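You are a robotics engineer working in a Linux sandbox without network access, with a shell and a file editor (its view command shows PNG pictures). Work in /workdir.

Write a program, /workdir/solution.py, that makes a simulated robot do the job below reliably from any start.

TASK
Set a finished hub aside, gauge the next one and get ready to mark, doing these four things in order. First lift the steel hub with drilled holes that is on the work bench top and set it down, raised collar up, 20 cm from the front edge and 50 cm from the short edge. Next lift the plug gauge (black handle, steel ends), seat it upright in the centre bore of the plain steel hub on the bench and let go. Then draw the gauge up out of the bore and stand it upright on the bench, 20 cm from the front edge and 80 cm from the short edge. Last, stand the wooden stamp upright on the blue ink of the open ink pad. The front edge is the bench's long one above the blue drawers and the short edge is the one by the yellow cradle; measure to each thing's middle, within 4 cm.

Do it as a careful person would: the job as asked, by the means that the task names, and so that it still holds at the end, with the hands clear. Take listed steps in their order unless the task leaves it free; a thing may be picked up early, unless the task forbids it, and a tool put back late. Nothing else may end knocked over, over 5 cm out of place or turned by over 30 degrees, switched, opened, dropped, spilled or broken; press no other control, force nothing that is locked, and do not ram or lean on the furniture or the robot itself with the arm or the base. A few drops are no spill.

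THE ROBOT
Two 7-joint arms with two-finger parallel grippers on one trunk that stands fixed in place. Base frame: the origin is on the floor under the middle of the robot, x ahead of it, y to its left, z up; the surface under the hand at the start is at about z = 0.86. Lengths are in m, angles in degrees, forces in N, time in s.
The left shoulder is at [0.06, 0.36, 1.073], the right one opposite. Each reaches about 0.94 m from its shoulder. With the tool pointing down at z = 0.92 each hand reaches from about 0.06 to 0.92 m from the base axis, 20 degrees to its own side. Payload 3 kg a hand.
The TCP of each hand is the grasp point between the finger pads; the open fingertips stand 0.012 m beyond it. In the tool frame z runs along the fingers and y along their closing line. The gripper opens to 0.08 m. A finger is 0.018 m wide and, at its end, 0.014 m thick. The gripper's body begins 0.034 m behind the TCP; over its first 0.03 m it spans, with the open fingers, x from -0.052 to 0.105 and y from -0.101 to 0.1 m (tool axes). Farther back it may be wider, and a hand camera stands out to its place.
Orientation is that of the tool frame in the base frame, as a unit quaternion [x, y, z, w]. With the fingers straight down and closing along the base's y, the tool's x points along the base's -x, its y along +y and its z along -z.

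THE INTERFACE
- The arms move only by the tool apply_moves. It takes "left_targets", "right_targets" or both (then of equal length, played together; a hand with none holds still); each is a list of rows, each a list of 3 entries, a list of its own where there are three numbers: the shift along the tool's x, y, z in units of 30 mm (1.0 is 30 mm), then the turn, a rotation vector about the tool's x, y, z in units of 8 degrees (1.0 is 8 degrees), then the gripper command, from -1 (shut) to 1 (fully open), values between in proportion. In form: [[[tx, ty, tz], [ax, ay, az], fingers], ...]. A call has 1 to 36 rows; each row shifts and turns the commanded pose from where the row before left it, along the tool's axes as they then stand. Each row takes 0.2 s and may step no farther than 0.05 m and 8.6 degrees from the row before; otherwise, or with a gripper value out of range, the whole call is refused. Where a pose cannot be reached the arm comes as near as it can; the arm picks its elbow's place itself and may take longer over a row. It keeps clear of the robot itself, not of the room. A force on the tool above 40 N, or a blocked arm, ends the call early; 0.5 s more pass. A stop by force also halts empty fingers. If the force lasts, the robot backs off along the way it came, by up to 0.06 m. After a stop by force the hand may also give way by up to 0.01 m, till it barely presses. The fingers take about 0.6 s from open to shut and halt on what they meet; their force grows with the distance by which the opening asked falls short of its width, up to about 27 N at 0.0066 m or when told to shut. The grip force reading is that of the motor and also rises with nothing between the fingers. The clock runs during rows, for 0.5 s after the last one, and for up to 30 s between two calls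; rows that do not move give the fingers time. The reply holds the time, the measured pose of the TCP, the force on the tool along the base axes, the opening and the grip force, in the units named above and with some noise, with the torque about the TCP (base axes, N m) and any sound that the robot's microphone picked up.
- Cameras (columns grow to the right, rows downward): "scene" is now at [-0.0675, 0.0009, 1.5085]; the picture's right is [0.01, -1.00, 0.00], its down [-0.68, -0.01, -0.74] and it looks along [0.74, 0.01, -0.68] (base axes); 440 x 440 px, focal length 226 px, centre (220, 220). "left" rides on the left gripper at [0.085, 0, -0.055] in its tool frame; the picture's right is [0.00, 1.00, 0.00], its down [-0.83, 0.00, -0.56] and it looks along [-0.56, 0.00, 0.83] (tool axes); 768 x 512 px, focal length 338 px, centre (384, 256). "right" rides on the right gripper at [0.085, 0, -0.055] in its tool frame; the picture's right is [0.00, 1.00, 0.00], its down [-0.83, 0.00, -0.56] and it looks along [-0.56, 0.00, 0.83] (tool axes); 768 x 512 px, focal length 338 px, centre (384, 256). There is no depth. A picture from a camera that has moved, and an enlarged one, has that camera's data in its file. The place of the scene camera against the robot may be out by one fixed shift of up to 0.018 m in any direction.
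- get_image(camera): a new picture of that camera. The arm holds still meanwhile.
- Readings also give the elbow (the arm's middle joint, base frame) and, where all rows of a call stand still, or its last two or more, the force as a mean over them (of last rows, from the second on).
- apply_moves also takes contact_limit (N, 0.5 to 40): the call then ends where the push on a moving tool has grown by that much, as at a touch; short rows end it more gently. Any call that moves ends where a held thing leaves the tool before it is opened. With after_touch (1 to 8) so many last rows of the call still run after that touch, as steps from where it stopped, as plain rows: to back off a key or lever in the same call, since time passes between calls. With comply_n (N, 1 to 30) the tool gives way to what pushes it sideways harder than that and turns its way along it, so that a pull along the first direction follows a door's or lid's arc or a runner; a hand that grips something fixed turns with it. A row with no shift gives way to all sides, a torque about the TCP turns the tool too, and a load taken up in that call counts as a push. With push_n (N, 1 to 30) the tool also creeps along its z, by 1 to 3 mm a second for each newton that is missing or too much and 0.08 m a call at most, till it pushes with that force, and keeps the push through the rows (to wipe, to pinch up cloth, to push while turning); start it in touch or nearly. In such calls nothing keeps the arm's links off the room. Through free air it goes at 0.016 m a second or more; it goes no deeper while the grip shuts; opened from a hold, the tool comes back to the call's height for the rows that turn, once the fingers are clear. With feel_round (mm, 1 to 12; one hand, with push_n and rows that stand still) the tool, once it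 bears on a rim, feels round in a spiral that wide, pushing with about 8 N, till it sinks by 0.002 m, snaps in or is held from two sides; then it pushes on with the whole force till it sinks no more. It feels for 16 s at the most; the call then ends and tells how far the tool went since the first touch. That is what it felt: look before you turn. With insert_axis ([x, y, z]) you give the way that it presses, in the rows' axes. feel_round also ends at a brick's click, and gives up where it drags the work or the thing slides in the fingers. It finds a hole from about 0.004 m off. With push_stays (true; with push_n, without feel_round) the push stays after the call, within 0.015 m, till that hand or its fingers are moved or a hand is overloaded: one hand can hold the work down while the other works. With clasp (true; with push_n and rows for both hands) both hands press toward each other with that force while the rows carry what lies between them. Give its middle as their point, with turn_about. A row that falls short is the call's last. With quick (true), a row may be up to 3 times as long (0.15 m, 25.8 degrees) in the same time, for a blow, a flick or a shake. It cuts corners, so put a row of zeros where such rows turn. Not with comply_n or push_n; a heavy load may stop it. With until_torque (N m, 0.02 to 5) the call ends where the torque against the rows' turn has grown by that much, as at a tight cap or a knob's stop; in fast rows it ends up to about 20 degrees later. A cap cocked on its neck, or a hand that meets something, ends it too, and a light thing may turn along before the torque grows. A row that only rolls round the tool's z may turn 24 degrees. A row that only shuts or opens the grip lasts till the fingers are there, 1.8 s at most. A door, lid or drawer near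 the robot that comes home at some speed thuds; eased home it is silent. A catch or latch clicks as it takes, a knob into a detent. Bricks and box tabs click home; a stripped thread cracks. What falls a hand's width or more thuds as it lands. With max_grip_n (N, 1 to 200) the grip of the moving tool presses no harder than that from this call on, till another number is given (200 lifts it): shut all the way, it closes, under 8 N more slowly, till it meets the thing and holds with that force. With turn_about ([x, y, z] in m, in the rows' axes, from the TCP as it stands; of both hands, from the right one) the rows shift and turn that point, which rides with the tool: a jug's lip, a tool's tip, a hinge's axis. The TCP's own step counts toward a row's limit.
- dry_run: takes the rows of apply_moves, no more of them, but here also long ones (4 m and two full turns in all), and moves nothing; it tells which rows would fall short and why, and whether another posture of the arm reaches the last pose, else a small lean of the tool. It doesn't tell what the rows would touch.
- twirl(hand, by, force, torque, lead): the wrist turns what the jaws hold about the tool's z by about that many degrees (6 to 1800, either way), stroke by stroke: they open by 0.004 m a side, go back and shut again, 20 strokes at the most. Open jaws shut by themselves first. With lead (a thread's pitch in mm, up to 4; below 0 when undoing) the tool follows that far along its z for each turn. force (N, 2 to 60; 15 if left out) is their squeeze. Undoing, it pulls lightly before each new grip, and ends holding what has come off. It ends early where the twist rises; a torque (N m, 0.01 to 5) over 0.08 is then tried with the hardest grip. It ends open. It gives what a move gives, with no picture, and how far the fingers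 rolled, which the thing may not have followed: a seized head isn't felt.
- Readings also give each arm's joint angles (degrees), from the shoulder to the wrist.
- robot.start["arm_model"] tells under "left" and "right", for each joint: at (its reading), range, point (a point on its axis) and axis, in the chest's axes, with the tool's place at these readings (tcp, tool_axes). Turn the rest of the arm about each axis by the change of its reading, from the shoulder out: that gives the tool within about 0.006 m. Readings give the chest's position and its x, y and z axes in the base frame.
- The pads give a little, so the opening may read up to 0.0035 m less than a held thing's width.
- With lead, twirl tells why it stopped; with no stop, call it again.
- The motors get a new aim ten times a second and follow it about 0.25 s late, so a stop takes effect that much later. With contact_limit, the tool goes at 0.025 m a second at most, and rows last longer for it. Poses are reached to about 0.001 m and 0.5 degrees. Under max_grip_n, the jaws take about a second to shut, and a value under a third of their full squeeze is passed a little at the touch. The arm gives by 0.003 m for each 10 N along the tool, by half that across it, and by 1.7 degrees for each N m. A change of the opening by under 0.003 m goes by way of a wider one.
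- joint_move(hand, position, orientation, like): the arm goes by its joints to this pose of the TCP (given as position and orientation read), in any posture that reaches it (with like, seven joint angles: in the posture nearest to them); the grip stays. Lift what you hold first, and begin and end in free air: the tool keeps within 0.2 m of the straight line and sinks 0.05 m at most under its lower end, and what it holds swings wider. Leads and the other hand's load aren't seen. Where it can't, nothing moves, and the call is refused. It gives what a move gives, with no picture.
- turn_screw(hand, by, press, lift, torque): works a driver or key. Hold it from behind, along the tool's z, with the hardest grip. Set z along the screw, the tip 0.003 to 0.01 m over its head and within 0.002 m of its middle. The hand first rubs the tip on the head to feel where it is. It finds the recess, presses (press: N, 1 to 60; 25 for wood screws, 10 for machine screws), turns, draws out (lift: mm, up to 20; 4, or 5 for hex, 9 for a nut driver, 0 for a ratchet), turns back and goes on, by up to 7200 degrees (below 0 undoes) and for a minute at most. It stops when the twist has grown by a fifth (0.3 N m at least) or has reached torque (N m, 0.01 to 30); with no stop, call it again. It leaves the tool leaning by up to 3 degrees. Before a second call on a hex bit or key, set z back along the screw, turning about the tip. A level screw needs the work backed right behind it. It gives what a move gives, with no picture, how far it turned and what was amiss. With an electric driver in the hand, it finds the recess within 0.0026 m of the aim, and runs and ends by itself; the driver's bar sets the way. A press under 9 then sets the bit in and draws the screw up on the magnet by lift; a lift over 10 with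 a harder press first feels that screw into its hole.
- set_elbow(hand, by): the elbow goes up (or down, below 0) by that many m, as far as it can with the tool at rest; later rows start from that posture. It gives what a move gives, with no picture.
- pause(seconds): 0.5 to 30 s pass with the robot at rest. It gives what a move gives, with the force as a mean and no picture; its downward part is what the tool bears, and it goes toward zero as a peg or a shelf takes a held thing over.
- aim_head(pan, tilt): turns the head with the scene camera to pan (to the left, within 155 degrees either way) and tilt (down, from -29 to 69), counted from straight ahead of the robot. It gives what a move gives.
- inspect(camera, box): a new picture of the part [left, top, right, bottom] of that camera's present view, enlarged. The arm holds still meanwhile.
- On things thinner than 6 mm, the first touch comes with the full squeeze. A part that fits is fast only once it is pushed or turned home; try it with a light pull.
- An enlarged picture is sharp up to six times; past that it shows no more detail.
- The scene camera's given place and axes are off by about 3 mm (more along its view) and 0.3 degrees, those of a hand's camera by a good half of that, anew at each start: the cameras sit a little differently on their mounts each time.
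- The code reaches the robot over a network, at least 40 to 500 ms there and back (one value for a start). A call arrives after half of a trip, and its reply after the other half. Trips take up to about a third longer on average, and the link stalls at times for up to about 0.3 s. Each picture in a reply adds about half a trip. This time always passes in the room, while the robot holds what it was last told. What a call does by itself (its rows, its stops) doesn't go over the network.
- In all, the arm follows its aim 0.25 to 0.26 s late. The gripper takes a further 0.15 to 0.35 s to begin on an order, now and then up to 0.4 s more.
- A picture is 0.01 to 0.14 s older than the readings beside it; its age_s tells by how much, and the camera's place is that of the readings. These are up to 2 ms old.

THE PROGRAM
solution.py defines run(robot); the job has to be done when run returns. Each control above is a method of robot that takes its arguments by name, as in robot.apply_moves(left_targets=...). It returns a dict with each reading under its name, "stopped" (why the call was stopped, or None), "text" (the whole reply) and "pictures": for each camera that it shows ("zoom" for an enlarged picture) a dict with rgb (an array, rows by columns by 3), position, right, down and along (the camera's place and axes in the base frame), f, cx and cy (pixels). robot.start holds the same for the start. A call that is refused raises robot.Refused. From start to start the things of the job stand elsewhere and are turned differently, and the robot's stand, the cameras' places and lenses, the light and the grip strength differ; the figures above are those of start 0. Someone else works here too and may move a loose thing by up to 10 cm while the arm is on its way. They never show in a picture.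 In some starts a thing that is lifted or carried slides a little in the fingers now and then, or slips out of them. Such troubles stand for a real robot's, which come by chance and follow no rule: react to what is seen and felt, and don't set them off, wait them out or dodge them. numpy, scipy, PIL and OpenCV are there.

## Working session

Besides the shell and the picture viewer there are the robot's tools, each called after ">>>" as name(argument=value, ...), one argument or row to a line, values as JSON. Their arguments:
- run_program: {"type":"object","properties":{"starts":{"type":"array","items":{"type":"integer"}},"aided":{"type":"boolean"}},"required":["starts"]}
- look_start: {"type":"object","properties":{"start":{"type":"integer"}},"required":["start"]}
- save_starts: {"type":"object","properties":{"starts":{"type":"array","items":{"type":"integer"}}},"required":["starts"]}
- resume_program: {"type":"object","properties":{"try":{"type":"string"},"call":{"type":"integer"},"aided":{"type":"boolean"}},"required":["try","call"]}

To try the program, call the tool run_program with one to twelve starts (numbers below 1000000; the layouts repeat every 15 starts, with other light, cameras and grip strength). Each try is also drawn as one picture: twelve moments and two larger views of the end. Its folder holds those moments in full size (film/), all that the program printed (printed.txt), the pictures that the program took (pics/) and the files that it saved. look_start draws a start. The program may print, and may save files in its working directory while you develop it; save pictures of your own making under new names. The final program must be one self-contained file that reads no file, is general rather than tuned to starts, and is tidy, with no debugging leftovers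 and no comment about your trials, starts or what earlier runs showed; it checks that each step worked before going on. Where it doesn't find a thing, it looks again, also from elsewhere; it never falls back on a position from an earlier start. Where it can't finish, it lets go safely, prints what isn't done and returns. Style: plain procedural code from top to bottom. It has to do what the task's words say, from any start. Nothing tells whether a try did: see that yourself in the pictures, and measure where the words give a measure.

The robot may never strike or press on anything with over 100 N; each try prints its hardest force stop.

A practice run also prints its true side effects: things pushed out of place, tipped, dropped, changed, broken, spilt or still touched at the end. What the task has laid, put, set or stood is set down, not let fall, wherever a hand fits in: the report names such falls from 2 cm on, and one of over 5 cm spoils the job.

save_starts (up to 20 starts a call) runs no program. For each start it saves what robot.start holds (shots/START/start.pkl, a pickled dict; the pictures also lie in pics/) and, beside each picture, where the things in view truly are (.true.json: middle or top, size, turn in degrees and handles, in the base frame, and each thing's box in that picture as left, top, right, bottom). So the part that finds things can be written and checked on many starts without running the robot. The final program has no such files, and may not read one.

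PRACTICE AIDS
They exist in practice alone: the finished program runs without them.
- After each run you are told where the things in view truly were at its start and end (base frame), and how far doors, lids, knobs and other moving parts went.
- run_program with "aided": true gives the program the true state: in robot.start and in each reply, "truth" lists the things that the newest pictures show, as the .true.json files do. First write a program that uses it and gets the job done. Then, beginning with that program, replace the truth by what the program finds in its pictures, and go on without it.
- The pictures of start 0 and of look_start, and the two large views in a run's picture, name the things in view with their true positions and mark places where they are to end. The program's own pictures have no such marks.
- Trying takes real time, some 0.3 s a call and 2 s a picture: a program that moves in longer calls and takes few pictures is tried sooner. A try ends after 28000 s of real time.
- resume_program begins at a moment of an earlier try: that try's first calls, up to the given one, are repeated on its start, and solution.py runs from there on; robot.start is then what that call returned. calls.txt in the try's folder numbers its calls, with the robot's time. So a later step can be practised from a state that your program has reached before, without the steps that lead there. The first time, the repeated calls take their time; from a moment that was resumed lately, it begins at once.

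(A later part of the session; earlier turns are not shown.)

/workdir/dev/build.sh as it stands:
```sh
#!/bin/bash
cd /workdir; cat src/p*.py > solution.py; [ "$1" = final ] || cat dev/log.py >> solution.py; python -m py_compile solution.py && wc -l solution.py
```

```bash
cd /workdir && cat src/p0_head.py src/p7_steps.py
```

```text
"""Set the drilled hub aside, gauge the plain hub, stand the gauge down and ink the stamp.

Lengths are in metres, angles in degrees and forces in newtons. A pose is a pair of a position
and a rotation matrix in the base frame. The origin of a thing is the middle of its underside.
"""
import itertools

import cv2
import numpy as np
from scipy import ndimage
from scipy.spatial.transform import Rotation

HANDS = ("left", "right")
THINGS = ("drilled hub", "plain hub", "gauge", "stamp", "ink")
UP = np.array([0.0, 0.0, 1.0])
BENCH_Z = 0.86

# Round things as stacks of cylinders: (radius, bottom, top).
HUB_RADIUS = 0.095
BORE_RADIUS = 0.023
HUB = [(0.0945, 0.0, 0.0135), (0.0375, 0.0135, 0.0335)]
HUB_CHAMFERS = [((0.0245, 0.034), (0.023, 0.0325)), ((0.0365, 0.034), (0.038, 0.0325)),
                ((0.0932, 0.014), (0.095, 0.0122))]
HUB_HOLES = [(0.013, 0.066, 0), (0.006, 0.078, 30), (0.006, 0.078, 60), (0.0045, 0.054, 45)]
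GAUGE = [(0.0229, 0.0012, 0.029), (0.010, 0.030, 0.125), (0.0229, 0.126, 0.140)]
GAUGE_BANDS = [(0.0107, 0.0353), (0.010, 0.0413), (0.0105, 0.1133), (0.0105, 0.118)]
STAMP_BASE = (0.0305, 0.014, 0.017)
STAMP_KNOB = [(0.008, 0.018), (0.007, 0.036), (0.011, 0.046), (0.016, 0.058), (0.015, 0.067),
              (0.009, 0.074), (0.002, 0.077)]
INK_SIZE = (0.096, 0.058)
INK_HEIGHT = 0.014

# The heights on which a thing's foot and its top may rest once it has been dropped.
ON_BENCH = [(0.0, 0.0)]
FLOORS = {"gauge": list(itertools.product((0.0, 0.007, 0.014, 0.021, 0.028, 0.034), repeat=2)),
          "stamp": list(itertools.product((0.0, INK_HEIGHT), repeat=2))}

OPEN, SHUT = 1.0, -1.0

# Where each thing is gripped, the gap and the command that hold it, the leans of the hand by
# preference, and the push that tells that the thing is down. The hub is too heavy for the pads,
# so the fingers are spread inside its bore, where their backs bite harder.
GRIPS = {
    "drilled hub": {"height": 0.030, "gap": 0.014, "hold": OPEN, "leans": (0, 5, 10, 16), "touch": 12},
    "gauge": {"height": 0.131, "gap": 0.046, "hold": SHUT, "leans": (20, 12, 30, 40, 50, 58), "touch": 5},
    "stamp": {"height": 0.059, "gap": 0.031, "hold": SHUT, "leans": (15, 0, 30, 45), "touch": 3},
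}


class Trouble(Exception):
    """A step did not go as planned."""


# ---------------------------------------------------------------- geometry

def unit(vector):
    return vector / np.maximum(np.linalg.norm(vector, axis=-1, keepdims=True), 1e-9)


def turn(axis, degrees):
    return Rotation.from_rotvec(unit(np.asarray(axis, float)) * np.radians(degrees)).as_matrix()


def turn_onto(first, second):
    return turn(np.cross(first, second), angle_between(first, second))


def heading(degrees):
    return np.array([np.cos(np.radians(degrees)), np.sin(np.radians(degrees)), 0.0])


def bearing(vector):
    return float(np.degrees(np.arctan2(vector[1], vector[0])))


def angle_between(first, second):
    return float(np.degrees(np.arccos(np.clip(unit(first) @ unit(second), -1, 1))))


def on_bench(point, height=0.0):
    return np.array([point[0], point[1], BENCH_Z + height])


def flat_distance(first, second):
    return float(np.hypot(first[0] - second[0], first[1] - second[1]))


def circle(radius, height, count):
    angles = np.linspace(0, 2 * np.pi, count, endpoint=False)
    return np.stack([radius * np.cos(angles), radius * np.sin(angles), np.full(count, height)], 1)


def box_corners(*axes):
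    return np.array(list(itertools.product(*axes)), float)


def best_on_grid(score, start, spans, counts):
    """Maximise a vectorised score on ever finer grids round the best point so far."""
    best, spans = np.array(start, float), np.array(spans, float)
    for count in counts:
        grid = best + np.array(list(itertools.product(*[np.unique(np.linspace(-s, s, count)) for s in spans])))
        scores = score(grid)
        best, spans = grid[np.argmax(scores)], spans * 2.5 / (count - 1)
    return best, float(np.max(scores))



# ---------------------------------------------------------------- handling

def between_pads(job, hand, name):
    """A thing's pose in the tool frame once the pads have centred it and, but for a ball knob, squared it."""
    origin, rotation = compose(inverse(measured(job, hand)), thing_pose(job, name))
    gripped = (origin + GRIPS[name]["height"] * rotation[:, 2]) * (1, 0, 1)
    if name != "stamp":
        rotation = turn_onto(rotation[:, 2], rotation[:, 2] * (1, 0, 1)) @ rotation
    return gripped - GRIPS[name]["height"] * rotation[:, 2], rotation


def close_in(job, name, plan):
    """Come at a thing, looking at it twice on the way, and grip it. False if it has been moved."""
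    hand, hover = plan["hand"], backed_off(plan["grasp"])
    planned_axis = thing_pose(job, name)[1][:, 2]
    follow(job, {hand: travel_path(job["arms"][hand], job["aim"][hand], hover) + [hover]})
    for share in (0.45, 0.0):
        find_again(job, name, take_view(job, hand))
        grasp = (grip_point(job, name), plan["grasp"][1])
        if (flat_distance(grasp[0], plan["grasp"][0]) > 0.015
                or angle_between(thing_pose(job, name)[1][:, 2], planned_axis) > 12):
            move(job, hand, hover)
            return False
        if share:
            move_exactly(job, hand, shifted(grasp, share * (hover[0] - plan["grasp"][0])), 0.015)
    set_grip(job, hand, -GRIPS[name]["hold"])
    if move_exactly(job, hand, grasp, 0.006, contact_limit=8):
        raise Trouble(f"the fingers met something on their way to the {name}")
    job["held"] = {"hand": hand, "name": name, "pose": between_pads(job, hand, name)}
    set_grip(job, hand, GRIPS[name]["hold"])
    if abs(finger_gap(job, hand) - GRIPS[name]["gap"]) > 0.007:
        let_go(job, hand)
        raise Trouble(f"the fingers have the {name} by the wrong part")
    return True


def pick_up(job, name, target_of):
    """Grip a thing so that the hand can take it to its target; a lying one is stood up first.

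    Returns that hand.
    """
    for _ in range(6):
        plan = plan_transfer(job, name, target_of())
        if plan is None:
            raise Trouble(f"no clear way to move the {name}")
        if close_in(job, name, plan):
            hand = plan["hand"]
            if upright(job, name):
                return hand
            follow(job, {hand: raising_path(job["aim"][hand], held_pose(job), *plan["raising"])})
            look_at_held(job)
            check_standing(job, hand, name, put_aside(job), 0.05)
    raise Trouble(f"the {name} does not stay in place")


def carry(job, target, short=0.0):
    """Take the held thing to just above a target, or that far short of it."""
    hand, name = job["held"]["hand"], job["held"]["name"]
    start = {"hand": hand, "grasp": job["aim"][hand], "angles": joint_angles(job, hand),
             "held": job["held"]["pose"], "middle": held_pose(job)[0], "cost": 0.0}
    for route in best_carries(job, name, [start], target)[:8]:
        if in_reach(job, hand, route["carry"] + route["ending"]):
            path = [pose for pose in route["carry"] if flat_distance(pose[0], route["carry"][-1][0]) >= short]
            follow(job, {hand: path + path[-1:]})
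            return
    raise Trouble(f"no clear way to carry the {name}")


def look_at_held(job):
    """Measure how the gauge or the stamp sits in the fingers; gives the view with it masked."""
    hand, name = job["held"]["hand"], job["held"]["name"]
    view = take_view(job, hand)
    fit, hulls = (fit_held_gauge, gauge_hulls) if name == "gauge" else (fit_held_stamp, stamp_hulls)
    pose, score = fit(view, *compose(view["pose"], job["held"]["pose"]))
    if score < 0.25:
        raise Trouble(f"the {name} is not seen in the fingers")
    job["held"]["pose"] = compose(inverse(view["pose"]), pose)
    covered = cv2.dilate(silhouette(view, hulls(*pose)), np.ones((9, 9)))
    view = make_view(view["picture"], view["gap"], job["lens"][hand])
    view["free"] *= 1 - covered
    return view


def standing_at(job, place, spin=0.0):
    """The tool's pose in which the held thing stands upright at a place."""
    rotation = held_pose(job)[1]
    return compose((place, turn(UP, spin) @ turn_onto(rotation[:, 2], UP) @ rotation), inverse(job["held"]["pose"]))


def lower(job, place):
    """Lower the held thing onto a place, slowly at the end, until it is borne. Returns how far above it that was."""
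    hand, name = job["held"]["hand"], job["held"]["name"]
    if held_pose(job)[0][2] > place[2] + 0.02:
        move(job, hand, standing_at(job, place + 0.018 * UP), 0.004, contact_limit=GRIPS[name]["touch"])
    for _ in range(2):
        if not move(job, hand, standing_at(job, place - 0.014 * UP), 0.001, contact_limit=GRIPS[name]["touch"]):
            raise Trouble(f"nothing bears the {name}")
        if held_pose(job)[0][2] < place[2] + 0.012:
            break
    return held_pose(job)[0][2] - place[2]


def set_down(job, target, spin=0.0):
    """Level the held thing above a target, lower it until it is borne, and let go."""
    hand, name = job["held"]["hand"], job["held"]["name"]
    move(job, hand, standing_at(job, target["place"] + target["above"] * UP, spin), 0.01)
    if lower(job, target["place"]) > 0.018:
        raise Trouble(f"the {name} met something on its way down")
    let_go(job, hand)


def put_aside(job):
    """Stand the held thing on the nearest free part of the bench. Returns that place."""
    target = bench_target(job, job["held"]["name"], held_pose(job)[0], 0.21)
    carry(job, target)
    set_down(job, target)
    return target["place"]


def let_go(job, hand):
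    """Release the grip and draw the hand back, so that it sees what it has left."""
    held, job["held"] = job["held"], None
    if held:
        set_grip(job, hand, -GRIPS[held["name"]]["hold"])
        follow(job, {hand: [job["aim"][hand]] * 2})
    move(job, hand, shifted(backed_off(job["aim"][hand]), 0.015 * UP), 0.01)
    set_grip(job, hand, OPEN)


def check_standing(job, hand, name, place, tolerance):
    """Look whether a thing that was let go stands at a place. Returns the view."""
    floor = place[2] - BENCH_Z
    job["things"][name] = {"origin": place, "rotation": np.eye(3), "floors": [(floor, floor)]}
    view = take_view(job, hand)
    if find_again(job, name, view) > tolerance or not upright(job, name):
        raise Trouble(f"the {name} does not stand where it should")
    return view


# ---------------------------------------------------------------- the four steps

SAFE_PULL = 15.0

# Distances from the bench's front edge and from its short edge.
GOALS = {"drilled hub": (0.2, 0.5), "gauge": (0.2, 0.8)}

# Where, by the same measure, the gauge changes hands if no arm reaches both it and the bore.
BETWEEN_ARMS = (0.33, 0.82)


def goal_of(job, name):
    return bench_point(job["bench"], *GOALS[name])


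def set_hub_aside(job):
    def target_of():
        return bench_target(job, "drilled hub", goal_of(job, "drilled hub"), 0.02)

    hand = pick_up(job, "drilled hub", target_of)
    target = target_of()
    move(job, hand, shifted(job["aim"][hand], target["above"] * UP), 0.005)
    if borne_weight(job, hand) < 22:
        raise Trouble("the hub does not hang on the hand")
    carry(job, target)
    set_down(job, target)
    check_standing(job, hand, "drilled hub", target["place"], 0.018)


def bore_target(job):
    return {"place": job["things"]["plain hub"]["origin"], "on": ["plain hub"], "above": OVER_COLLAR}


def plug_height(job):
    return held_pose(job)[0][2] - BENCH_Z


def in_bore(job):
    """Whether the held gauge's plug is inside the plain hub's bore."""
    hub = job["things"].get("plain hub")
    return bool(hub) and plug_height(job) < 0.031 and flat_distance(held_pose(job)[0], hub["origin"]) < 0.015


def rocking(job):
    """A path that rocks the held gauge round a narrow cone about its foot, which undoes a wedge."""
    foot = held_pose(job)[0]
    level = standing_at(job, foot)
    leans = 1.5 * np.sqrt(np.sin(np.linspace(0, np.pi, 20)[1:-1]))
    return [swing(level, foot, heading(60 * index), [lean])[0] for index, lean in enumerate(leans)] + [level]


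def draw_up(job, hand):
    """Raise the gauge above the collar, out of the bore with no more pull than the pads can bear."""
    pull, wedged = 7.0, False
    for _ in range(12):
        if not in_bore(job):
            move(job, hand, standing_at(job, on_bench(held_pose(job)[0], OVER_COLLAR)), 0.008)
            return
        before = plug_height(job)
        if wedged:
            creep(job, hand, rocking(job), 2 - pull)
        else:
            creep(job, hand, [job["aim"][hand]] * 6, -pull, comply_n=1)
        spare = SAFE_PULL + job["reading"][hand + "_wrist_force"][2]
        stalled = plug_height(job) - before < 0.004
        wedged = stalled and spare < 3 and not wedged
        if stalled:
            pull = float(np.clip(pull + spare, 5, SAFE_PULL))
    raise Trouble("the gauge sticks in the bore")


def stand_gauge(job, wish, reach):
    """Lift the gauge, from the bore or the bench, and stand it on the bench near a wished place."""
    hand = pick_up(job, "gauge", lambda: bench_target(job, "gauge", wish, reach))
    target = bench_target(job, "gauge", wish, reach)
    if in_bore(job):
        draw_up(job, hand)
        look_at_held(job)
        draw_up(job, hand)
    carry(job, target)
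    look_at_held(job)
    set_down(job, target)
    check_standing(job, hand, "gauge", target["place"], 0.018)


def look_at_bore(job, hand):
    """Hold the gauge beside the plain hub's collar and measure both. Returns the bore's place."""
    for _ in range(4):
        target = bore_target(job)
        if flat_distance(held_pose(job)[0], target["place"]) > 0.1:
            carry(job, target, 0.08)
        side, fingers = job["aim"][hand][1][:, 1], job["aim"][hand][1][:, 2]
        aside = 0.066 * side * np.sign(side @ (held_pose(job)[0] - target["place"]))
        place = target["place"] + target["above"] * UP + aside - 0.085 * fingers * (1, 1, 0)
        move(job, hand, standing_at(job, place), 0.012)
        view = look_at_held(job)
        if find_again(job, "plain hub", view) < 0.03:
            return fit_bore(view, job["things"]["plain hub"]["origin"])
    raise Trouble("the plain hub does not stay in place")


def try_bore(job, hand, place):
    """Lower the gauge into the bore, taken to be at that place, rocking it in where it wedges."""
    for height in (0.042, 0.038):
        if move_exactly(job, hand, standing_at(job, place + height * UP), 0.012, contact_limit=4):
            return
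    move(job, hand, shifted(job["aim"][hand], -0.044 * UP), 0.003, contact_limit=8, comply_n=1)
    for _ in range(4):
        if in_bore(job) and plug_height(job) > 0.003:
            creep(job, hand, rocking(job), 10)


def gauge_the_hub(job):
    if upright(job, "gauge") and plan_transfer(job, "gauge", bore_target(job)) is None:
        stand_gauge(job, bench_point(job["bench"], *BETWEEN_ARMS), 0.07)
    hand = pick_up(job, "gauge", lambda: bore_target(job))
    draw_up(job, hand)
    for radius, first in ((0.0015, 0), (0.0015, 60), (0.003, 30)):
        bore = look_at_bore(job, hand)
        draw_up(job, hand)
        for nudge in [np.zeros(3)] + [radius * heading(first + way) for way in (0, 120, 240)]:
            try_bore(job, hand, bore + nudge)
            height = plug_height(job)
            if height <= 0.003:
                let_go(job, hand)
                check_standing(job, hand, "gauge", bore, 0.005)
                return
            draw_up(job, hand)
            if not 0.031 < height < 0.037:
                break
    raise Trouble("the gauge does not go into the bore")


def put_gauge_back(job):
    stand_gauge(job, goal_of(job, "gauge"), 0.02)


def ink_target(job):
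    origin, rotation = thing_pose(job, "ink")
    return {"place": origin, "on": ["ink"], "above": 0.024, "along": bearing(rotation[:, 0])}


def stamp_on_ink(job, tolerance):
    origin, rotation = compose(inverse(thing_pose(job, "ink")), thing_pose(job, "stamp"))
    corners = origin + (box_corners((-1, 1), (-1, 1), (0,)) * STAMP_BASE) @ rotation.T
    return upright(job, "stamp") and np.all(np.abs(corners[:, :2]) < np.array(INK_SIZE) / 2 + tolerance)


def ink_the_stamp(job):
    hand = pick_up(job, "stamp", lambda: ink_target(job))
    for _ in range(4):
        carry(job, ink_target(job))
        moved = find_again(job, "ink", look_at_held(job))
        target = ink_target(job)
        askew = (target["along"] - bearing(held_pose(job)[1][:, 0]) + 90) % 180 - 90
        if moved < 0.02 and abs(askew) < 25:
            break
    else:
        raise Trouble("the ink pad does not stay in place")
    set_down(job, target, askew - np.clip(askew, -10, 10))
    find_again(job, "ink", check_standing(job, hand, "stamp", target["place"], 0.03))
    if not stamp_on_ink(job, 0.0):
        raise Trouble("the stamp is not wholly on the ink")


def in_place(job, name):
    """Whether the last survey showed a thing upright where it is to end."""
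    if name in job["unseen"] or not upright(job, name):
        return False
    if name == "stamp":
        return stamp_on_ink(job, 0.008)
    return flat_distance(job["things"][name]["origin"], goal_of(job, name)) < 0.035


def clear_hands(job):
    """Set down whatever is held, open the fingers and take the hands away."""
    for put_down in (put_aside, lambda job: lower(job, on_bench(held_pose(job)[0]))):
        try:
            if job["held"] and not (job["held"]["name"] == "gauge" and in_bore(job)):
                put_down(job)
        except (Trouble, job["robot"].Refused) as trouble:
            print("While setting down:", trouble)
    for hand in 2 * sorted(HANDS, key=lambda hand: job["aim"][hand][0][2]):
        try:
            if job["held"] or job["grip"][hand] == SHUT or job["aim"][hand][0][2] < BENCH_Z + 0.16:
                let_go(job, hand)
            park(job, hand)
        except (Trouble, job["robot"].Refused) as trouble:
            print("While drawing back:", trouble)


# Each step's words, its procedure, the things that it needs and the thing that it leaves in its last place.
STEPS = [("set the drilled hub aside", set_hub_aside, ["drilled hub"], "drilled hub"),
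         ("seat the gauge in the plain hub", gauge_the_hub, ["gauge", "plain hub"], None),
         ("stand the gauge on the bench", put_gauge_back, ["gauge"], "gauge"),
         ("stand the stamp on the ink", ink_the_stamp, ["stamp", "ink"], "stamp")]


def attempt(job, words, step, needed):
    """Carry out a step, looking over the bench and starting it anew after any trouble."""
    for retry in range(10):
        try:
            if retry or any(name in job["unseen"] for name in needed):
                survey(job, needed)
            step(job)
            return True
        except (Trouble, job["robot"].Refused) as trouble:
            print(f"Trying to {words}: {trouble}")
            clear_hands(job)
    return False


def undone_steps(job):
    """Look over the result. Returns the steps that are not seen to hold."""
    placing = [step for step in STEPS if step[3]]
    clear_hands(job)
    try:
        survey(job, [step[3] for step in placing])
    except (Trouble, job["robot"].Refused) as trouble:
        print("While looking over the result:", trouble)
    return [step for step in placing if not in_place(job, step[3])]


def run(robot):
    start = robot.start
    job = {"robot": robot, "reading": start, "held": None, "things": {}, "unseen": THINGS, "surveys": 0,
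           "grip": dict.fromkeys(HANDS, OPEN), "arms": {hand: read_arm(start, hand) for hand in HANDS}}
    job["aim"] = {hand: (measured(job, hand)[0], job["arms"][hand]["tool"]) for hand in HANDS}
    job["lens"] = {hand: new_lens(start["pictures"][hand], job["aim"][hand]) for hand in HANDS}
    to_do = list(STEPS)
    for _ in range(3):
        while to_do and attempt(job, *to_do[0][:3]):
            to_do.pop(0)
        if to_do:
            break
        to_do = undone_steps(job)
        if not to_do:
            break
    clear_hands(job)
    print("Not done: " + "; ".join(step[0] for step in to_do) if to_do else "All four steps are done.")
```

```bash
cd /workdir && awk '/#47 /,/#86 /' runs/045_start80/log.txt | cut -c1-170; cat runs/045_start80/printed.txt
```

```text
   #47 t=131.7 l n=6  [ 685.7  -41.1 1036.9] F[ 0.4  0.6 -7.1] gap 46.1 N45  
   #48 t=133.3 l n=5  [ 722.3  -48.2 1037.1] F[ 0.4  0.3 -7.5] gap 46.1 N45  
  HELD v16 gauge shift [0.6 0.2 2.5] tilt 2.3 err  None
  SEE v16 plain hub [ 0.7149 -0.1199  0.86  ] moved 0.7 score 0.41 err 
  BORE [ 716.1 -120.9  860. ] err 
   #50 t=136.9 l n=2  [ 725.9  -50.4 1034.4] F[ 0.3  1.  -7.3] gap 46.1 N45  
   #51 t=140.8 l n=8 4 [ 722.3 -124.2 1029.6] F[-0.4 -0.2 -7.6] gap 46.1 N45  
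   #52 t=141.8 l n=2 4 [ 720.6 -123.6 1027.3] F[ 0.3  0.2 -8.9] gap 46.1 N45  
   #53 t=143.8 l n=16 8 C [ 720.6 -123.4 1019.1] F[-0.6  0.3 -5.6] gap 46.1 N45 TOUCH7 
   #54 t=145.1 l n=3  [ 721.  -121.5 1035.4] F[-0.2 -0.3 -7.7] gap 46.1 N45  
   #55 t=146.2 l n=2 4 [ 722.9 -125.  1029.9] F[ 0.5  0.1 -7. ] gap 46.1 N45  
   #56 t=147.2 l n=2 4 [ 721.9 -123.5 1027.5] F[-0.4 -1.  -8.8] gap 46.1 N46  
   #57 t=149.2 l n=16 8 C [ 721.8 -123.7 1019.2] F[-1.5  0.9 -5.1] gap 46.1 N44 TOUCH7 
   #58 t=150.5 l n=3  [ 722.2 -122.6 1036.4] F[-0.1 -0.3 -8.4] gap 46.1 N45  
   #59 t=151.6 l n=2 4 [ 719.2 -123.1 1029.8] F[ 0.6 -0.8 -7.6] gap 46.1 N45  
   #60 t=152.7 l n=2 4 [ 720.7 -123.4 1025.4] F[-0.3  0.6 -7.5] gap 46.1 N45  
   #61 t=154.6 l n=16 8 C [ 720.3 -123.3 1018.3] F[-1.   1.7 -4.6] gap 46.1 N45 TOUCH7 
   #62 t=159.1 l n=19  P10 [ 720.1 -122.6 1015.1] F[-4.3  2.4  2.4] gap 46.1 N45  
   #63 t=163.6 l n=19  P10 [ 719.9 -122.7 1013.8] F[-5.3  4.9  0.6] gap 46.1 N46  
   #64 t=168.0 l n=19  P10 [ 720.3 -122.2 1012.6] F[-7.1  4.3  2.6] gap 46.1 N45  
   #65 t=172.5 l n=19  P10 [ 719.8 -122.8  998.5] F[-7.1  5.8 -3.5] gap 46.1 N45  
   #66 t=174.3 l n=6  P7.0 C [ 719.1 -122.2 1005.1] F[ -2.    0.5 -11.7] gap 46.1 N45  
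   #67 t=176.2 l n=6  P7.0 C [ 719.  -122.3 1024.1] F[ 0.1  0.2 -8. ] gap 46.1 N45  
   #68 t=177.5 l n=3  [ 720.4 -122.4 1034.9] F[-0.2 -0.4 -7.7] gap 46.1 N45  
   #69 t=179.5 l n=7  [ 727.4  -51.7 1033.9] F[ 0.7 -0.5 -7.4] gap 46.1 N46  
  HELD v17 gauge shift [ 3.3 -2.1 -1.9] tilt 0.3 err  None
  SEE v17 plain hub [ 0.7169 -0.1216  0.86  ] moved 2.6 score 0.41 err 
  BORE [ 718.3 -122.6  860. ] err 
   #71 t=182.8 l n=2  [ 728.1  -51.7 1036.1] F[-0.4  0.6 -8.6] gap 46.1 N45  
   #72 t=186.6 l n=8 4 [ 719.1 -122.7 1031.6] F[ 0.2 -0.2 -7.6] gap 46.1 N45  
   #73 t=187.7 l n=2 4 [ 719.7 -124.  1027.8] F[-0.2  0.6 -9. ] gap 46.1 N45  
   #74 t=189.4 l n=16 8 C [ 719.9 -122.9 1022.4] F[ 0.3  1.6 -7.5] gap 46.1 N45 TOUCH6 
   #75 t=190.7 l n=3  [ 718.8 -124.2 1039.3] F[-0.3  0.  -7.9] gap 46.1 N45  
   #76 t=191.9 l n=2 4 [ 721.6 -122.5 1032.4] F[ 0.   1.4 -8.3] gap 46.1 N45  
   #77 t=192.9 l n=2 4 [ 719.7 -121.3 1027. ] F[ 0.   0.2 -8. ] gap 46.1 N45  
   #78 t=195.6 l n=16 8 C [ 719.7 -122.   998.3] F[-1.4  0.6 -8.2] gap 46.1 N44 TOUCH10 
   #79 t=200.0 l n=19  P10 [ 720.  -123.   990.5] F[-1.4 -0.1 -5.1] gap 46.1 N45  
   #80 t=201.3 l n=1  [ 720.1 -123.   990.7] F[-0.6  0.2 -1.2] gap 80.0 N0  
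   #81 t=202.3 l n=2  [ 720.  -123.   990.4] F[-0.   0.2  0. ] gap 80.0 N0  
   #82 t=205.6 l n=13  [ 691.6 -107.9 1106.9] F[ 0.   0.2 -0.1] gap 80.0 N0  
  SEE v18 gauge [ 0.7189 -0.1223  0.86  ] moved 0.6 score 1.59 err 
PLAN gauge left cost 0.0 lean 20 cam 144 q[ 28  45  13  70 -12  46   6]
   #85 t=213.6 l n=4  [ 689.2 -101.1 1094.5] F[-0.3  0.  -0.3] gap 80.0 N0  
  SEE v19 gauge [ 0.7189 -0.1225  0.86  ] moved 0.2 score 1.59 err 
   #87 t=216.1 l n=6  [ 705.3 -114.2 1035.8] F[ 0.4 -0.4 -0.4] gap 80.0 N0  
  SEE v20 gauge [ 0.7188 -0.1227  0.86  ] moved 0.2 score 1.42 err 
   #89 t=219.8 l n=9 8 [ 718.4 -121.2  991.9] F[0.6 0.2 0.4] gap 80.0 N0  
   #90 t=221.5 l n=1  [ 718.1 -121.7  992. ] F[-0.3 -0.4 -0.1] gap 46.1 N45  
   #91 t=223.4 l n=6  P7.0 C [ 718.3 -121.2  993.9] F[-0.2 -0.3 -6.4] gap 46.1 N45  
   #92 t=225.2 l n=6  P14.4 C [ 717.9 -121.1  999.1] F[ -1.2  -0.3 -11. ] gap 46.1 N44  
   #93 t=227.1 l n=6  P14.4 C [ 718.3 -121.5 1009.1] F[-0.2 -0.1 -8.3] gap 46.1 N45  
   #94 t=229.0 l n=6  P14.4 C [ 717.6 -121.5 1020.6] F[-0.   0.2 -8.1] gap 46.1 N45  
   #95 t=230.8 l n=6  P14.4 C [ 717.2 -121.2 1032.6] F[-0.1  0.2 -7.9] gap 46.1 N46  
   #96 t=231.9 l n=2  [ 718.  -120.7 1038.5] F[ 0.   0.1 -7.9] gap 46.1 N45  
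  HELD v21 gauge shift [ 0.4 -0.7 -0.1] tilt 0.1 err  None
   #98 t=234.8 l n=2  [ 717.9 -120.7 1038.4] F[ 0.1 -0.3 -7.4] gap 46.1 N45  
   #100 t=239.6 l n=17  [ 521.4   23.  1018.8] F[-0.8  0.2 -8. ] gap 46.1 N45  
  HELD v22 gauge shift [0.  0.4 0.2] tilt 0.3 err  None
   #102 t=242.5 l n=2  [ 521.9   22.  1018.4] F[-0.6 -1.1 -8.2] gap 46.1 N45  
   #103 t=243.9 l n=4 5 [ 522.4   21.1 1009.6] F[-0.7 -0.3 -8.2] gap 46.1 N45  
   #104 t=248.7 l n=33 5 [521.4  21.4 992.2] F[ 0.   0.8 -6.8] gap 46.1 N45 TOUCH20 
   #105 t=249.9 l n=1  [521.5  21.3 992.4] F[-0.4  0.2 -1.7] gap 79.7 N0  
   #106 t=251.0 l n=2  [521.4  21.3 992.1] F[ 0.2 -0.2  0.2] gap 79.7 N0  
   #107 t=254.4 l n=14  [ 491.    43.1 1108.1] F[-0.5 -0.5 -1.1] gap 79.7 N0  
  SEE v23 gauge [0.5215 0.0208 0.86  ] moved 1.0 score 1.64 err 
   #109 t=263.2 l n=23  [ 380.3  562.4 1245.5] F[0.9 0.2 1.6] gap 79.7 N0  
PLAN stamp right cost 1.4 lean 15 cam -138 q[ 34   6  -6 142  14  18 -27]
   #111 t=268.8 r n=24  [ 509.  -135.9 1019.2] F[0.6 0.7 0.5] gap 80.2 N0  
  SEE v24 stamp [ 0.5259 -0.1182  0.86  ] moved 1.3 score 0.86 err 
   #113 t=271.5 r n=5  [ 516.7 -127.8  960.1] F[0.2 0.4 0.4] gap 80.2 N0  
  SEE v25 stamp [ 0.5256 -0.1188  0.86  ] moved 0.6 score 0.81 err 
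   #115 t=275.9 r n=9 8 [ 524.6 -116.9  918.8] F[0.3 0.  0.3] gap 80.2 N0  
   #116 t=277.3 r n=1  [ 524.7 -117.   918.8] F[-0.   0.3 -0.1] gap 29.9 N45  
   #118 t=281.6 r n=36  [ 506.5 -123.   957.7] F[-0.2  0.6  0.8] gap 0.0 N35 STOP stopped in row 16 (right hand): the held thing left the tool; the commanded pose is now 
   #119 t=283.3 r n=0  [ 506.6 -123.   957.7] F[-0.1 -0.1  0. ] gap 0.0 N35  
SAY Trying to stand the stamp on the ink: the stamp is not in the fingers
   #120 t=286.5 r n=13  [ 496.2 -146.4 1070. ] F[ 0.2 -0.7  0. ] gap 0.0 N35  
   #121 t=288.0 r n=1  [ 496.2 -146.4 1070. ] F[-0.1 -0.  -0. ] gap 79.9 N0  
   #122 t=292.6 r n=20  [ 381.5 -559.7 1248.6] F[0.8 0.3 0.2] gap 79.9 N0  
SURVEY {'drilled hub': ([0.524, 0.321], 1.0, 0.49), 'plain hub': ([0.716, -0.121], 1.0, 0.39), 'gauge': ([0.522, 0.021], 1.0, np.float64(1.41)), 'stamp': ([0.515, -0.114]
   #138 t=340.8 l n=13  [ 379.7  563.  1245.6] F[-0.4  0.1 -0.3] gap 79.7 N0  
PLAN stamp right cost 1.2 lean 15 cam -152 q[ 12   5  16 144  -4  16   3]
   #140 t=345.0 r n=17  [ 492.  -124.8 1016.7] F[ 0.2  0.4 -0.5] gap 79.9 N0  
  SEE v36 stamp [ 0.5149 -0.1149  0.86  ] moved 0.6 score 0.96 err 
   #142 t=347.6 r n=5  [ 504.  -121.6  961. ] F[-0.1 -0.3 -0.6] gap 79.9 N0  
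  SEE v37 stamp [ 0.5153 -0.1144  0.86  ] moved 0.6 score 0.91 err 
   #144 t=352.1 r n=9 8 [ 517.1 -115.   920.6] F[-0.7 -0.1 -0.2] gap 79.9 N0  
   #145 t=353.6 r n=1  [ 517.3 -114.9  921. ] F[0.3 0.2 0.4] gap 29.5 N45  
   #147 t=361.8 r n=36  [ 406.5 -152.6  960.2] F[ 0.3 -0.2  0.4] gap 29.6 N45  
   #148 t=364.3 r n=9  [ 395.5 -157.   960.7] F[-0.5  0.3  0. ] gap 29.6 N46  
  HELD v38 stamp shift [ 1.1 -0.1 -2.5] tilt 1.3 err  None
  SEE v38 ink [ 0.398  -0.1579  0.874 ] moved 2.1 score 0.59 err 
   #150 t=366.3 r n=2  [ 398.1 -157.4  962.7] F[ 0.1 -0.1 -0.1] gap 29.6 N45  
   #151 t=367.5 r n=3 3 [ 398.1 -157.6  956.8] F[-0.3 -0.2 -0.7] gap 29.6 N45  
   #152 t=372.3 r n=34 3 [ 398.  -157.9  937.6] F[-0.7  0.   0.7] gap 29.6 N45 TOUCH21 
   #153 t=374.0 r n=1  [ 398.  -157.9  937.6] F[0.  0.  0.2] gap 79.9 N0  
   #154 t=375.0 r n=2  [ 398.  -157.9  937.6] F[-0.2  0.1 -0.3] gap 79.9 N0  
   #155 t=378.3 r n=13  [ 425.  -165.9 1051.8] F[-0.7 -0.2 -0.5] gap 79.9 N0  
  SEE v39 stamp [ 0.3981 -0.1569  0.874 ] moved 1.0 score 0.96 err 
  SEE v39 ink [ 0.3978 -0.1573  0.874 ] moved 0.6 score 0.65 err 
   #157 t=387.9 r n=36  [ 382.5 -532.8 1245.2] F[-0.7 -0.3 -0.3] gap 79.9 N0  
   #158 t=389.9 r n=7  [ 379.3 -558.5 1252.3] F[ 0.1  0.  -0.2] gap 79.9 N0  
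SURVEY {'drilled hub': ([0.525, 0.321], 1.0, 0.52), 'plain hub': ([0.719, -0.121], 1.0, 0.46), 'gauge': ([0.522, 0.02], 1.0, np.float64(1.38)), 'stamp': ([0.4, -0.155], 1
   #174 t=438.7 l n=11  [ 382.5  562.5 1243.7] F[ 0.2 -0.2 -0.2] gap 79.7 N0  
   #175 t=443.2 r n=19  [ 380.6 -558.7 1251.2] F[ 0.4 -0.2  0.5] gap 79.9 N0  
SAY All four steps are done.
CPU 178 MB 299
END t 443.2 calls 175 pics 49
Trying to stand the stamp on the ink: the stamp is not in the fingers
All four steps are done.
```

```bash
cd /workdir && cp -r src src_v45 && dev/build.sh final && awk 'length>120' solution.py | wc -l && grep -n "open(\|pickle\|truth\|import " solution.py; md5sum solution.py; python -m pyflakes solution.py 2>&1 | head; free -m
```

```text
1732 solution.py
0
6:import itertools
8:import cv2
9:import numpy as np
10:from scipy import ndimage
11:from scipy.spatial.transform import Rotation
200753961974ae3c70576be8ed520d2b  solution.py
python3.13: No module named pyflakes
               total        used        free      shared  buff/cache   available
Mem:            3987         379        3615          13         233        3608
Swap:              0           0           0
```

>>> run_program(
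  starts=[88,89,90,91,92,93,94,95],
)

```text
start 88: the program ran to its end; ended at 326 s after 118 calls; force stops 0; side effects: none; picture: runs/046_start88/film.png
truly, at the start (base frame, m): drilled steel hub middle [0.704, 0.16, 0.877], turned 166.0 degrees; work bench top [0.69, -0.25, 0.86], turned -90.0 degrees; bore plug gauge middle [0.606, -0.028, 0.93], turned 167.0 degrees; hub bore top [0.779, -0.257, 0.86], turned -37.0 degrees; rubber stamp middle [0.617, -0.259, 0.899], turned 105.0 degrees; ink pad top [0.362, -0.344, 0.874], turned -74.0 degrees; ink pad middle [0.397, -0.334, 0.868], turned -74.0 degrees; small spray bottle trigger middle [0.911, 0.02, 1.04], turned to -0.0 degrees (shut 0.0, open 20.0); plain steel hub middle [0.779, -0.257, 0.877], turned 3.0 degrees; left bench drawer middle [0.441, 0.25, 0.731], slid to 0.0 (shut 0.0, open 0.34); wire brush middle [0.94, 0.27, 0.88], turned -87.0 degrees; right bench drawer middle [0.441, -0.47, 0.731], slid to 0.0 (shut 0.0, open 0.34); feeder index button middle [0.675, -0.645, 0.93], slid to -0.0 (shut 0.0, open 0.004); small spray bottle middle [0.94, 0.01, 0.972], turned -20.0 degrees
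truly, at the end (base frame, m): drilled steel hub middle [0.474, 0.32, 0.877], turned 166.0 degrees; work bench top [0.69, -0.25, 0.86], turned -90.0 degrees; bore plug gauge middle [0.472, 0.018, 0.93], turned 167.0 degrees; hub bore top [0.779, -0.257, 0.86], turned -37.0 degrees; rubber stamp middle [0.362, -0.343, 0.913], turned 104.0 degrees; ink pad top [0.362, -0.344, 0.874], turned -74.0 degrees; ink pad middle [0.397, -0.334, 0.868], turned -74.0 degrees; feeder index button middle [0.675, -0.645, 0.93], slid to -0.0 (shut 0.0, open 0.004)
truly, parts that move: small spray bottle trigger turns from 0 (shut) to 20 (open) degrees: -0 at the start, -0 to -0 on the way, -0 at the end; left bench drawer slides from 0 (shut) to 340 (open) mm: 0 at the start, 0 to 0 on the way, 0 at the end; right bench drawer slides from 0 (shut) to 340 (open) mm: 0 at the start, 0 to 0 on the way, 0 at the end; feeder index button slides from 0 (shut) to 4 (open) mm: -0 at the start, -0 to -0 on the way, -0 at the end
All four steps are done.

start 89: the program ran to its end; ended at 390 s after 153 calls; force stops 0; side effects: none; picture: runs/046_start89/film.png
truly, at the start (base frame, m): drilled steel hub middle [0.645, 0.223, 0.877], turned -58.0 degrees; work bench top [0.79, -0.25, 0.86], turned -90.0 degrees; bore plug gauge middle [0.875, 0.076, 0.93], turned -148.0 degrees; hub bore top [0.711, -0.24, 0.86], turned -93.0 degrees; rubber stamp middle [0.513, -0.12, 0.899], turned 54.0 degrees; ink pad top [0.469, -0.401, 0.874], turned 56.0 degrees; plain steel hub middle [0.711, -0.24, 0.877], turned -53.0 degrees; ink pad middle [0.439, -0.381, 0.868], turned 56.0 degrees; left bench drawer middle [0.541, 0.25, 0.731], slid to 0.0 (shut 0.0,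 open 0.34)
truly, at the end (base frame, m): drilled steel hub middle [0.575, 0.319, 0.877], turned -58.0 degrees; work bench top [0.79, -0.25, 0.86], turned -90.0 degrees; bore plug gauge middle [0.571, 0.018, 0.93], turned -164.0 degrees; hub bore top [0.711, -0.24, 0.86], turned -93.0 degrees; rubber stamp middle [0.468, -0.402, 0.913], turned 56.0 degrees; ink pad top [0.469, -0.401, 0.874], turned 56.0 degrees; ink pad middle [0.439, -0.381, 0.868], turned 56.0 degrees
truly, parts that move: left bench drawer slides from 0 (shut) to 340 (open) mm: 0 at the start, 0 to 0 on the way, 0 at the end; small spray bottle trigger turns from 0 (shut) to 20 (open) degrees: -0 at the start, -0 to -0 on the way, -0 at the end; right bench drawer slides from 0 (shut) to 340 (open) mm: 0 at the start, 0 to 0 on the way, 0 at the end; feeder index button slides from 0 (shut) to 4 (open) mm: -0 at the start, -0 to -0 on the way, -0 at the end; mark button slides from 0 (shut) to 4 (open) mm: -0 at the start, -0 to -0 on the way, -0 at the end
Trying to stand the stamp on the ink: the stamp is not in the fingers
All four steps are done.

start 90: the program ran to its end; ended at 430 s after 167 calls; force stops 0; side effects: none; picture: runs/046_start90/film.png
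truly, at the start (base frame, m): drilled steel hub middle [0.75, 0.333, 0.877], turned 69.0 degrees; work bench top [0.69, -0.25, 0.86], turned -90.0 degrees; bore plug gauge middle [0.824, 0.102, 0.93], turned 59.0 degrees; hub bore top [0.653, -0.084, 0.86], turned 131.0 degrees; rubber stamp middle [0.468, -0.107, 0.899], turned 14.0 degrees; ink pad top [0.493, -0.527, 0.874], turned -48.0 degrees; plain steel hub middle [0.653, -0.084, 0.877], turned 171.0 degrees; ink pad middle [0.52, -0.503, 0.868], turned -48.0 degrees; left bench drawer middle [0.441, 0.25, 0.731], slid to 0.0 (shut 0.0, open 0.34)
truly, at the end (base frame, m): drilled steel hub middle [0.473, 0.319, 0.877], turned 68.0 degrees; work bench top [0.69, -0.25, 0.86], turned -90.0 degrees; bore plug gauge middle [0.473, 0.022, 0.93], turned 58.0 degrees; hub bore top [0.653, -0.084, 0.86], turned 131.0 degrees; rubber stamp middle [0.488, -0.527, 0.913], turned -49.0 degrees; ink pad top [0.493, -0.527, 0.874], turned -48.0 degrees; ink pad middle [0.52, -0.503, 0.868], turned -48.0 degrees; feeder index button middle [0.675, -0.645, 0.93], slid to -0.0 (shut 0.0, open 0.004)
truly, parts that move: left bench drawer slides from 0 (shut) to 340 (open) mm: 0 at the start, 0 to 0 on the way, 0 at the end; feeder index button slides from 0 (shut) to 4 (open) mm: -0 at the start, -0 to -0 on the way, -0 at the end; small spray bottle trigger turns from 0 (shut) to 20 (open) degrees: -0 at the start, -0 to -0 on the way, -0 at the end; right bench drawer slides from 0 (shut) to 340 (open) mm: 0 at the start, 0 to 0 on the way, 0 at the end; mark button slides from 0 (shut) to 4 (open) mm: -0 at the start, -0 to -0 on the way, -0 at the end; reset button slides from 0 (shut) to 4 (open) mm: -0 at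 the start, -0 to -0 on the way, -0 at the end; fixture clamp switch turns from 0 (shut) to 90 (open) degrees: 0 at the start, 0 to 0 on the way, 0 at the end; main switch turns from 0 (shut) to 90 (open) degrees: 90 at the start, 90 to 90 on the way, 90 at the end
Trying to seat the gauge in the plain hub: the gauge is not in the fingers
All four steps are done.

start 91: the program ran to its end; ended at 349 s after 117 calls; force stops 0; side effects: none; picture: runs/046_start91/film.png
truly, at the start (base frame, m): drilled steel hub middle [0.736, 0.253, 0.877], turned -172.0 degrees; work bench top [0.79, -0.3, 0.86], turned -90.0 degrees; bore plug gauge middle [0.786, 0.044, 0.93], turned -93.0 degrees; hub bore top [0.753, -0.224, 0.86], turned 64.0 degrees; rubber stamp middle [0.555, -0.226, 0.899], turned 116.0 degrees; ink pad top [0.496, -0.422, 0.874], turned -21.0 degrees; ink pad middle [0.509, -0.388, 0.868], turned -21.0 degrees; plain steel hub middle [0.753, -0.224, 0.877], turned 104.0 degrees; left bench drawer middle [0.541, 0.2, 0.731], slid to 0.0 (shut 0.0, open 0.34)
truly, at the end (base frame, m): drilled steel hub middle [0.57, 0.269, 0.877], turned -171.0 degrees; work bench top [0.79, -0.3, 0.86], turned -90.0 degrees; bore plug gauge middle [0.569, -0.029, 0.93], turned -94.0 degrees; hub bore top [0.753, -0.224, 0.86], turned 64.0 degrees; rubber stamp middle [0.496, -0.426, 0.913], turned 158.0 degrees; ink pad top [0.496, -0.422, 0.874], turned -21.0 degrees; ink pad middle [0.509, -0.388, 0.868], turned -21.0 degrees
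truly, parts that move: left bench drawer slides from 0 (shut) to 340 (open) mm: 0 at the start, 0 to 0 on the way, 0 at the end; small spray bottle trigger turns from 0 (shut) to 20 (open) degrees: -0 at the start, -0 to -0 on the way, -0 at the end; right bench drawer slides from 0 (shut) to 340 (open) mm: 0 at the start, 0 to 0 on the way, 0 at the end
All four steps are done.

start 92: the program ran to its end; ended at 321 s after 122 calls; force stops 0; side effects: none; picture: runs/046_start92/film.png
truly, at the start (base frame, m): drilled steel hub middle [0.657, 0.223, 0.877], turned 36.0 degrees; work bench top [0.64, -0.25, 0.86], turned -90.0 degrees; bore plug gauge middle [0.888, -0.098, 0.93], turned -170.0 degrees; hub bore top [0.653, -0.14, 0.86], turned 16.0 degrees; rubber stamp middle [0.338, -0.24, 0.899], turned -26.0 degrees; ink pad top [0.356, -0.374, 0.874], turned -121.0 degrees; ink pad middle [0.387, -0.392, 0.868], turned -121.0 degrees; plain steel hub middle [0.653, -0.14, 0.877], turned 56.0 degrees; left bench drawer middle [0.391, 0.25, 0.731], slid to 0.0 (shut 0.0, open 0.34); wire brush middle [0.89, 0.27, 0.88], turned -87.0 degrees; feeder index button middle [0.625, -0.645, 0.93], slid to -0.0 (shut 0.0, open 0.004); small spray bottle middle [0.89, 0.01, 0.972], turned -20.0 degrees
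truly, at the end (base frame, m): drilled steel hub middle [0.419, 0.317, 0.877], turned 37.0 degrees; work bench top [0.64, -0.25, 0.86], turned -90.0 degrees; bore plug gauge middle [0.418, 0.018, 0.93], turned -171.0 degrees; hub bore top [0.654, -0.14, 0.86], turned 16.0 degrees; rubber stamp middle [0.354, -0.371, 0.913], turned 61.0 degrees; ink pad top [0.356, -0.374, 0.874], turned -121.0 degrees; feeder index button middle [0.625, -0.645, 0.93], slid to -0.0 (shut 0.0, open 0.004); ink pad middle [0.387, -0.392, 0.868], turned -121.0 degrees; mark button middle [0.625, -0.718, 0.93], slid to -0.0 (shut 0.0, open 0.004)
truly, parts that move: left bench drawer slides from 0 (shut) to 340 (open) mm: 0 at the start, 0 to 0 on the way, 0 at the end; feeder index button slides from 0 (shut) to 4 (open) mm: -0 at the start, -0 to -0 on the way, -0 at the end; mark button slides from 0 (shut) to 4 (open) mm: -0 at the start, -0 to -0 on the way, -0 at the end; small spray bottle trigger turns from 0 (shut) to 20 (open) degrees: -0 at the start, -0 to -0 on the way, -0 at the end; right bench drawer slides from 0 (shut) to 340 (open) mm: 0 at the start, 0 to 0 on the way, 0 at the end
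All four steps are done.

start 93: the program ran to its end; ended at 306 s after 118 calls; force stops 0; side effects: none; picture: runs/046_start93/film.png
truly, at the start (base frame, m): drilled steel hub middle [0.848, 0.31, 0.877], turned 163.0 degrees; work bench top [0.79, -0.25, 0.86], turned -90.0 degrees; bore plug gauge middle [0.63, 0.1, 0.93], turned 108.0 degrees; hub bore top [0.798, -0.013, 0.86], turned -37.0 degrees; rubber stamp middle [0.418, -0.103, 0.899], turned 98.0 degrees; ink pad top [0.658, -0.375, 0.874], turned 112.0 degrees; plain steel hub middle [0.798, -0.013, 0.877], turned 3.0 degrees; ink pad middle [0.625, -0.389, 0.868], turned 112.0 degrees; left bench drawer middle [0.541, 0.25, 0.731], slid to 0.0 (shut 0.0, open 0.34)
truly, at the end (base frame, m): drilled steel hub middle [0.57, 0.32, 0.877], turned 163.0 degrees; work bench top [0.79, -0.25, 0.86], turned -90.0 degrees; bore plug gauge middle [0.57, 0.022, 0.93], turned 108.0 degrees; hub bore top [0.798, -0.013, 0.86], turned -37.0 degrees; rubber stamp middle [0.658, -0.375, 0.913], turned 112.0 degrees; ink pad top [0.658, -0.375, 0.874], turned 112.0 degrees
truly, parts that move: left bench drawer slides from 0 (shut) to 340 (open) mm: 0 at the start, 0 to 0 on the way, 0 at the end; small spray bottle trigger turns from 0 (shut) to 20 (open) degrees: -0 at the start, -0 to -0 on the way, -0 at the end; right bench drawer slides from 0 (shut) to 340 (open) mm: 0 at the start, 0 to 0 on the way, 0 at the end; feeder index button slides from 0 (shut) to 4 (open) mm: -0 at the start, -0 to -0 on the way, -0 at the end; mark button slides from 0 (shut) to 4 (open) mm: -0 at the start, -0 to -0 on the way, -0 at the end; reset button slides from 0 (shut) to 4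 (open) mm: -0 at the start, -0 to -0 on the way, -0 at the end
All four steps are done.

start 94: the program ran to its end; ended at 346 s after 119 calls; force stops 0; side effects: none; picture: runs/046_start94/film.png
truly, at the start (base frame, m): drilled steel hub middle [0.715, 0.107, 0.877], turned -144.0 degrees; work bench top [0.69, -0.3, 0.86], turned -90.0 degrees; bore plug gauge middle [0.529, 0.099, 0.93], turned 7.0 degrees; hub bore top [0.7, -0.247, 0.86], turned -126.0 degrees; rubber stamp middle [0.421, -0.172, 0.899], turned 111.0 degrees; ink pad top [0.599, -0.42, 0.874], turned 156.0 degrees; plain steel hub middle [0.7, -0.247, 0.877], turned -86.0 degrees; ink pad middle [0.584, -0.453, 0.868], turned 156.0 degrees; small spray bottle trigger middle [0.911, -0.03, 1.04], turned to -0.0 degrees (shut 0.0, open 20.0); wire brush middle [0.94, 0.22, 0.88], turned -87.0 degrees; small spray bottle middle [0.94, -0.04, 0.972], turned -20.0 degrees; left bench drawer middle [0.441, 0.2, 0.731], slid to 0.0 (shut 0.0, open 0.34)
truly, at the end (base frame, m): drilled steel hub middle [0.471, 0.272, 0.877], turned -143.0 degrees; work bench top [0.69, -0.3, 0.86], turned -90.0 degrees; bore plug gauge middle [0.469, -0.029, 0.93], turned 7.0 degrees; hub bore top [0.7, -0.247, 0.86], turned -126.0 degrees; rubber stamp middle [0.598, -0.42, 0.913], turned -23.0 degrees; ink pad top [0.599, -0.42, 0.874], turned 156.0 degrees
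truly, parts that move: small spray bottle trigger turns from 0 (shut) to 20 (open) degrees: -0 at the start, -0 to -0 on the way, -0 at the end; left bench drawer slides from 0 (shut) to 340 (open) mm: 0 at the start, 0 to 0 on the way, 0 at the end; right bench drawer slides from 0 (shut) to 340 (open) mm: 0 at the start, 0 to 0 on the way, 0 at the end; feeder index button slides from 0 (shut) to 4 (open) mm: -0 at the start, -0 to -0 on the way, -0 at the end; mark button slides from 0 (shut) to 4 (open) mm: -0 at the start, -0 to -0 on the way, -0 at the end
All four steps are done.

start 95: the program ran to its end; ended at 495 s after 168 calls; force stops 0; side effects: none; picture: runs/046_start95/film.png
truly, at the start (base frame, m): drilled steel hub middle [0.626, 0.317, 0.877], turned 86.0 degrees; work bench top [0.74, -0.25, 0.86], turned -90.0 degrees; bore plug gauge middle [0.65, 0.035, 0.93], turned 14.0 degrees; hub bore top [0.716, -0.12, 0.86], turned 59.0 degrees; rubber stamp middle [0.526, -0.118, 0.899], turned -122.0 degrees; ink pad top [0.396, -0.155, 0.874], turned 17.0 degrees; plain steel hub middle [0.716, -0.12, 0.877], turned 99.0 degrees; ink pad middle [0.385, -0.12, 0.868], turned 17.0 degrees; small spray bottle trigger middle [0.961, 0.02, 1.04], turned to -0.0 degrees (shut 0.0, open 20.0); left bench drawer middle [0.491, 0.25, 0.731], slid to 0.0 (shut 0.0, open 0.34)
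truly, at the end (base frame, m): drilled steel hub middle [0.518, 0.317, 0.877], turned 86.0 degrees; work bench top [0.74, -0.25, 0.86], turned -90.0 degrees; bore plug gauge middle [0.517, 0.019, 0.93], turned -109.0 degrees; hub bore top [0.718, -0.122, 0.86], turned 59.0 degrees; rubber stamp middle [0.397, -0.156, 0.913], turned -163.0 degrees; ink pad top [0.396, -0.155, 0.874], turned 17.0 degrees
truly, parts that move: small spray bottle trigger turns from 0 (shut) to 20 (open) degrees: -0 at the start, -0 to -0 on the way, -0 at the end; left bench drawer slides from 0 (shut) to 340 (open) mm: 0 at the start, 0 to 0 on the way, 0 at the end; right bench drawer slides from 0 (shut) to 340 (open) mm: 0 at the start, 0 to 0 on the way, 0 at the end
Trying to seat the gauge in the plain hub: the gauge is not in the fingers
All four steps are done.
```

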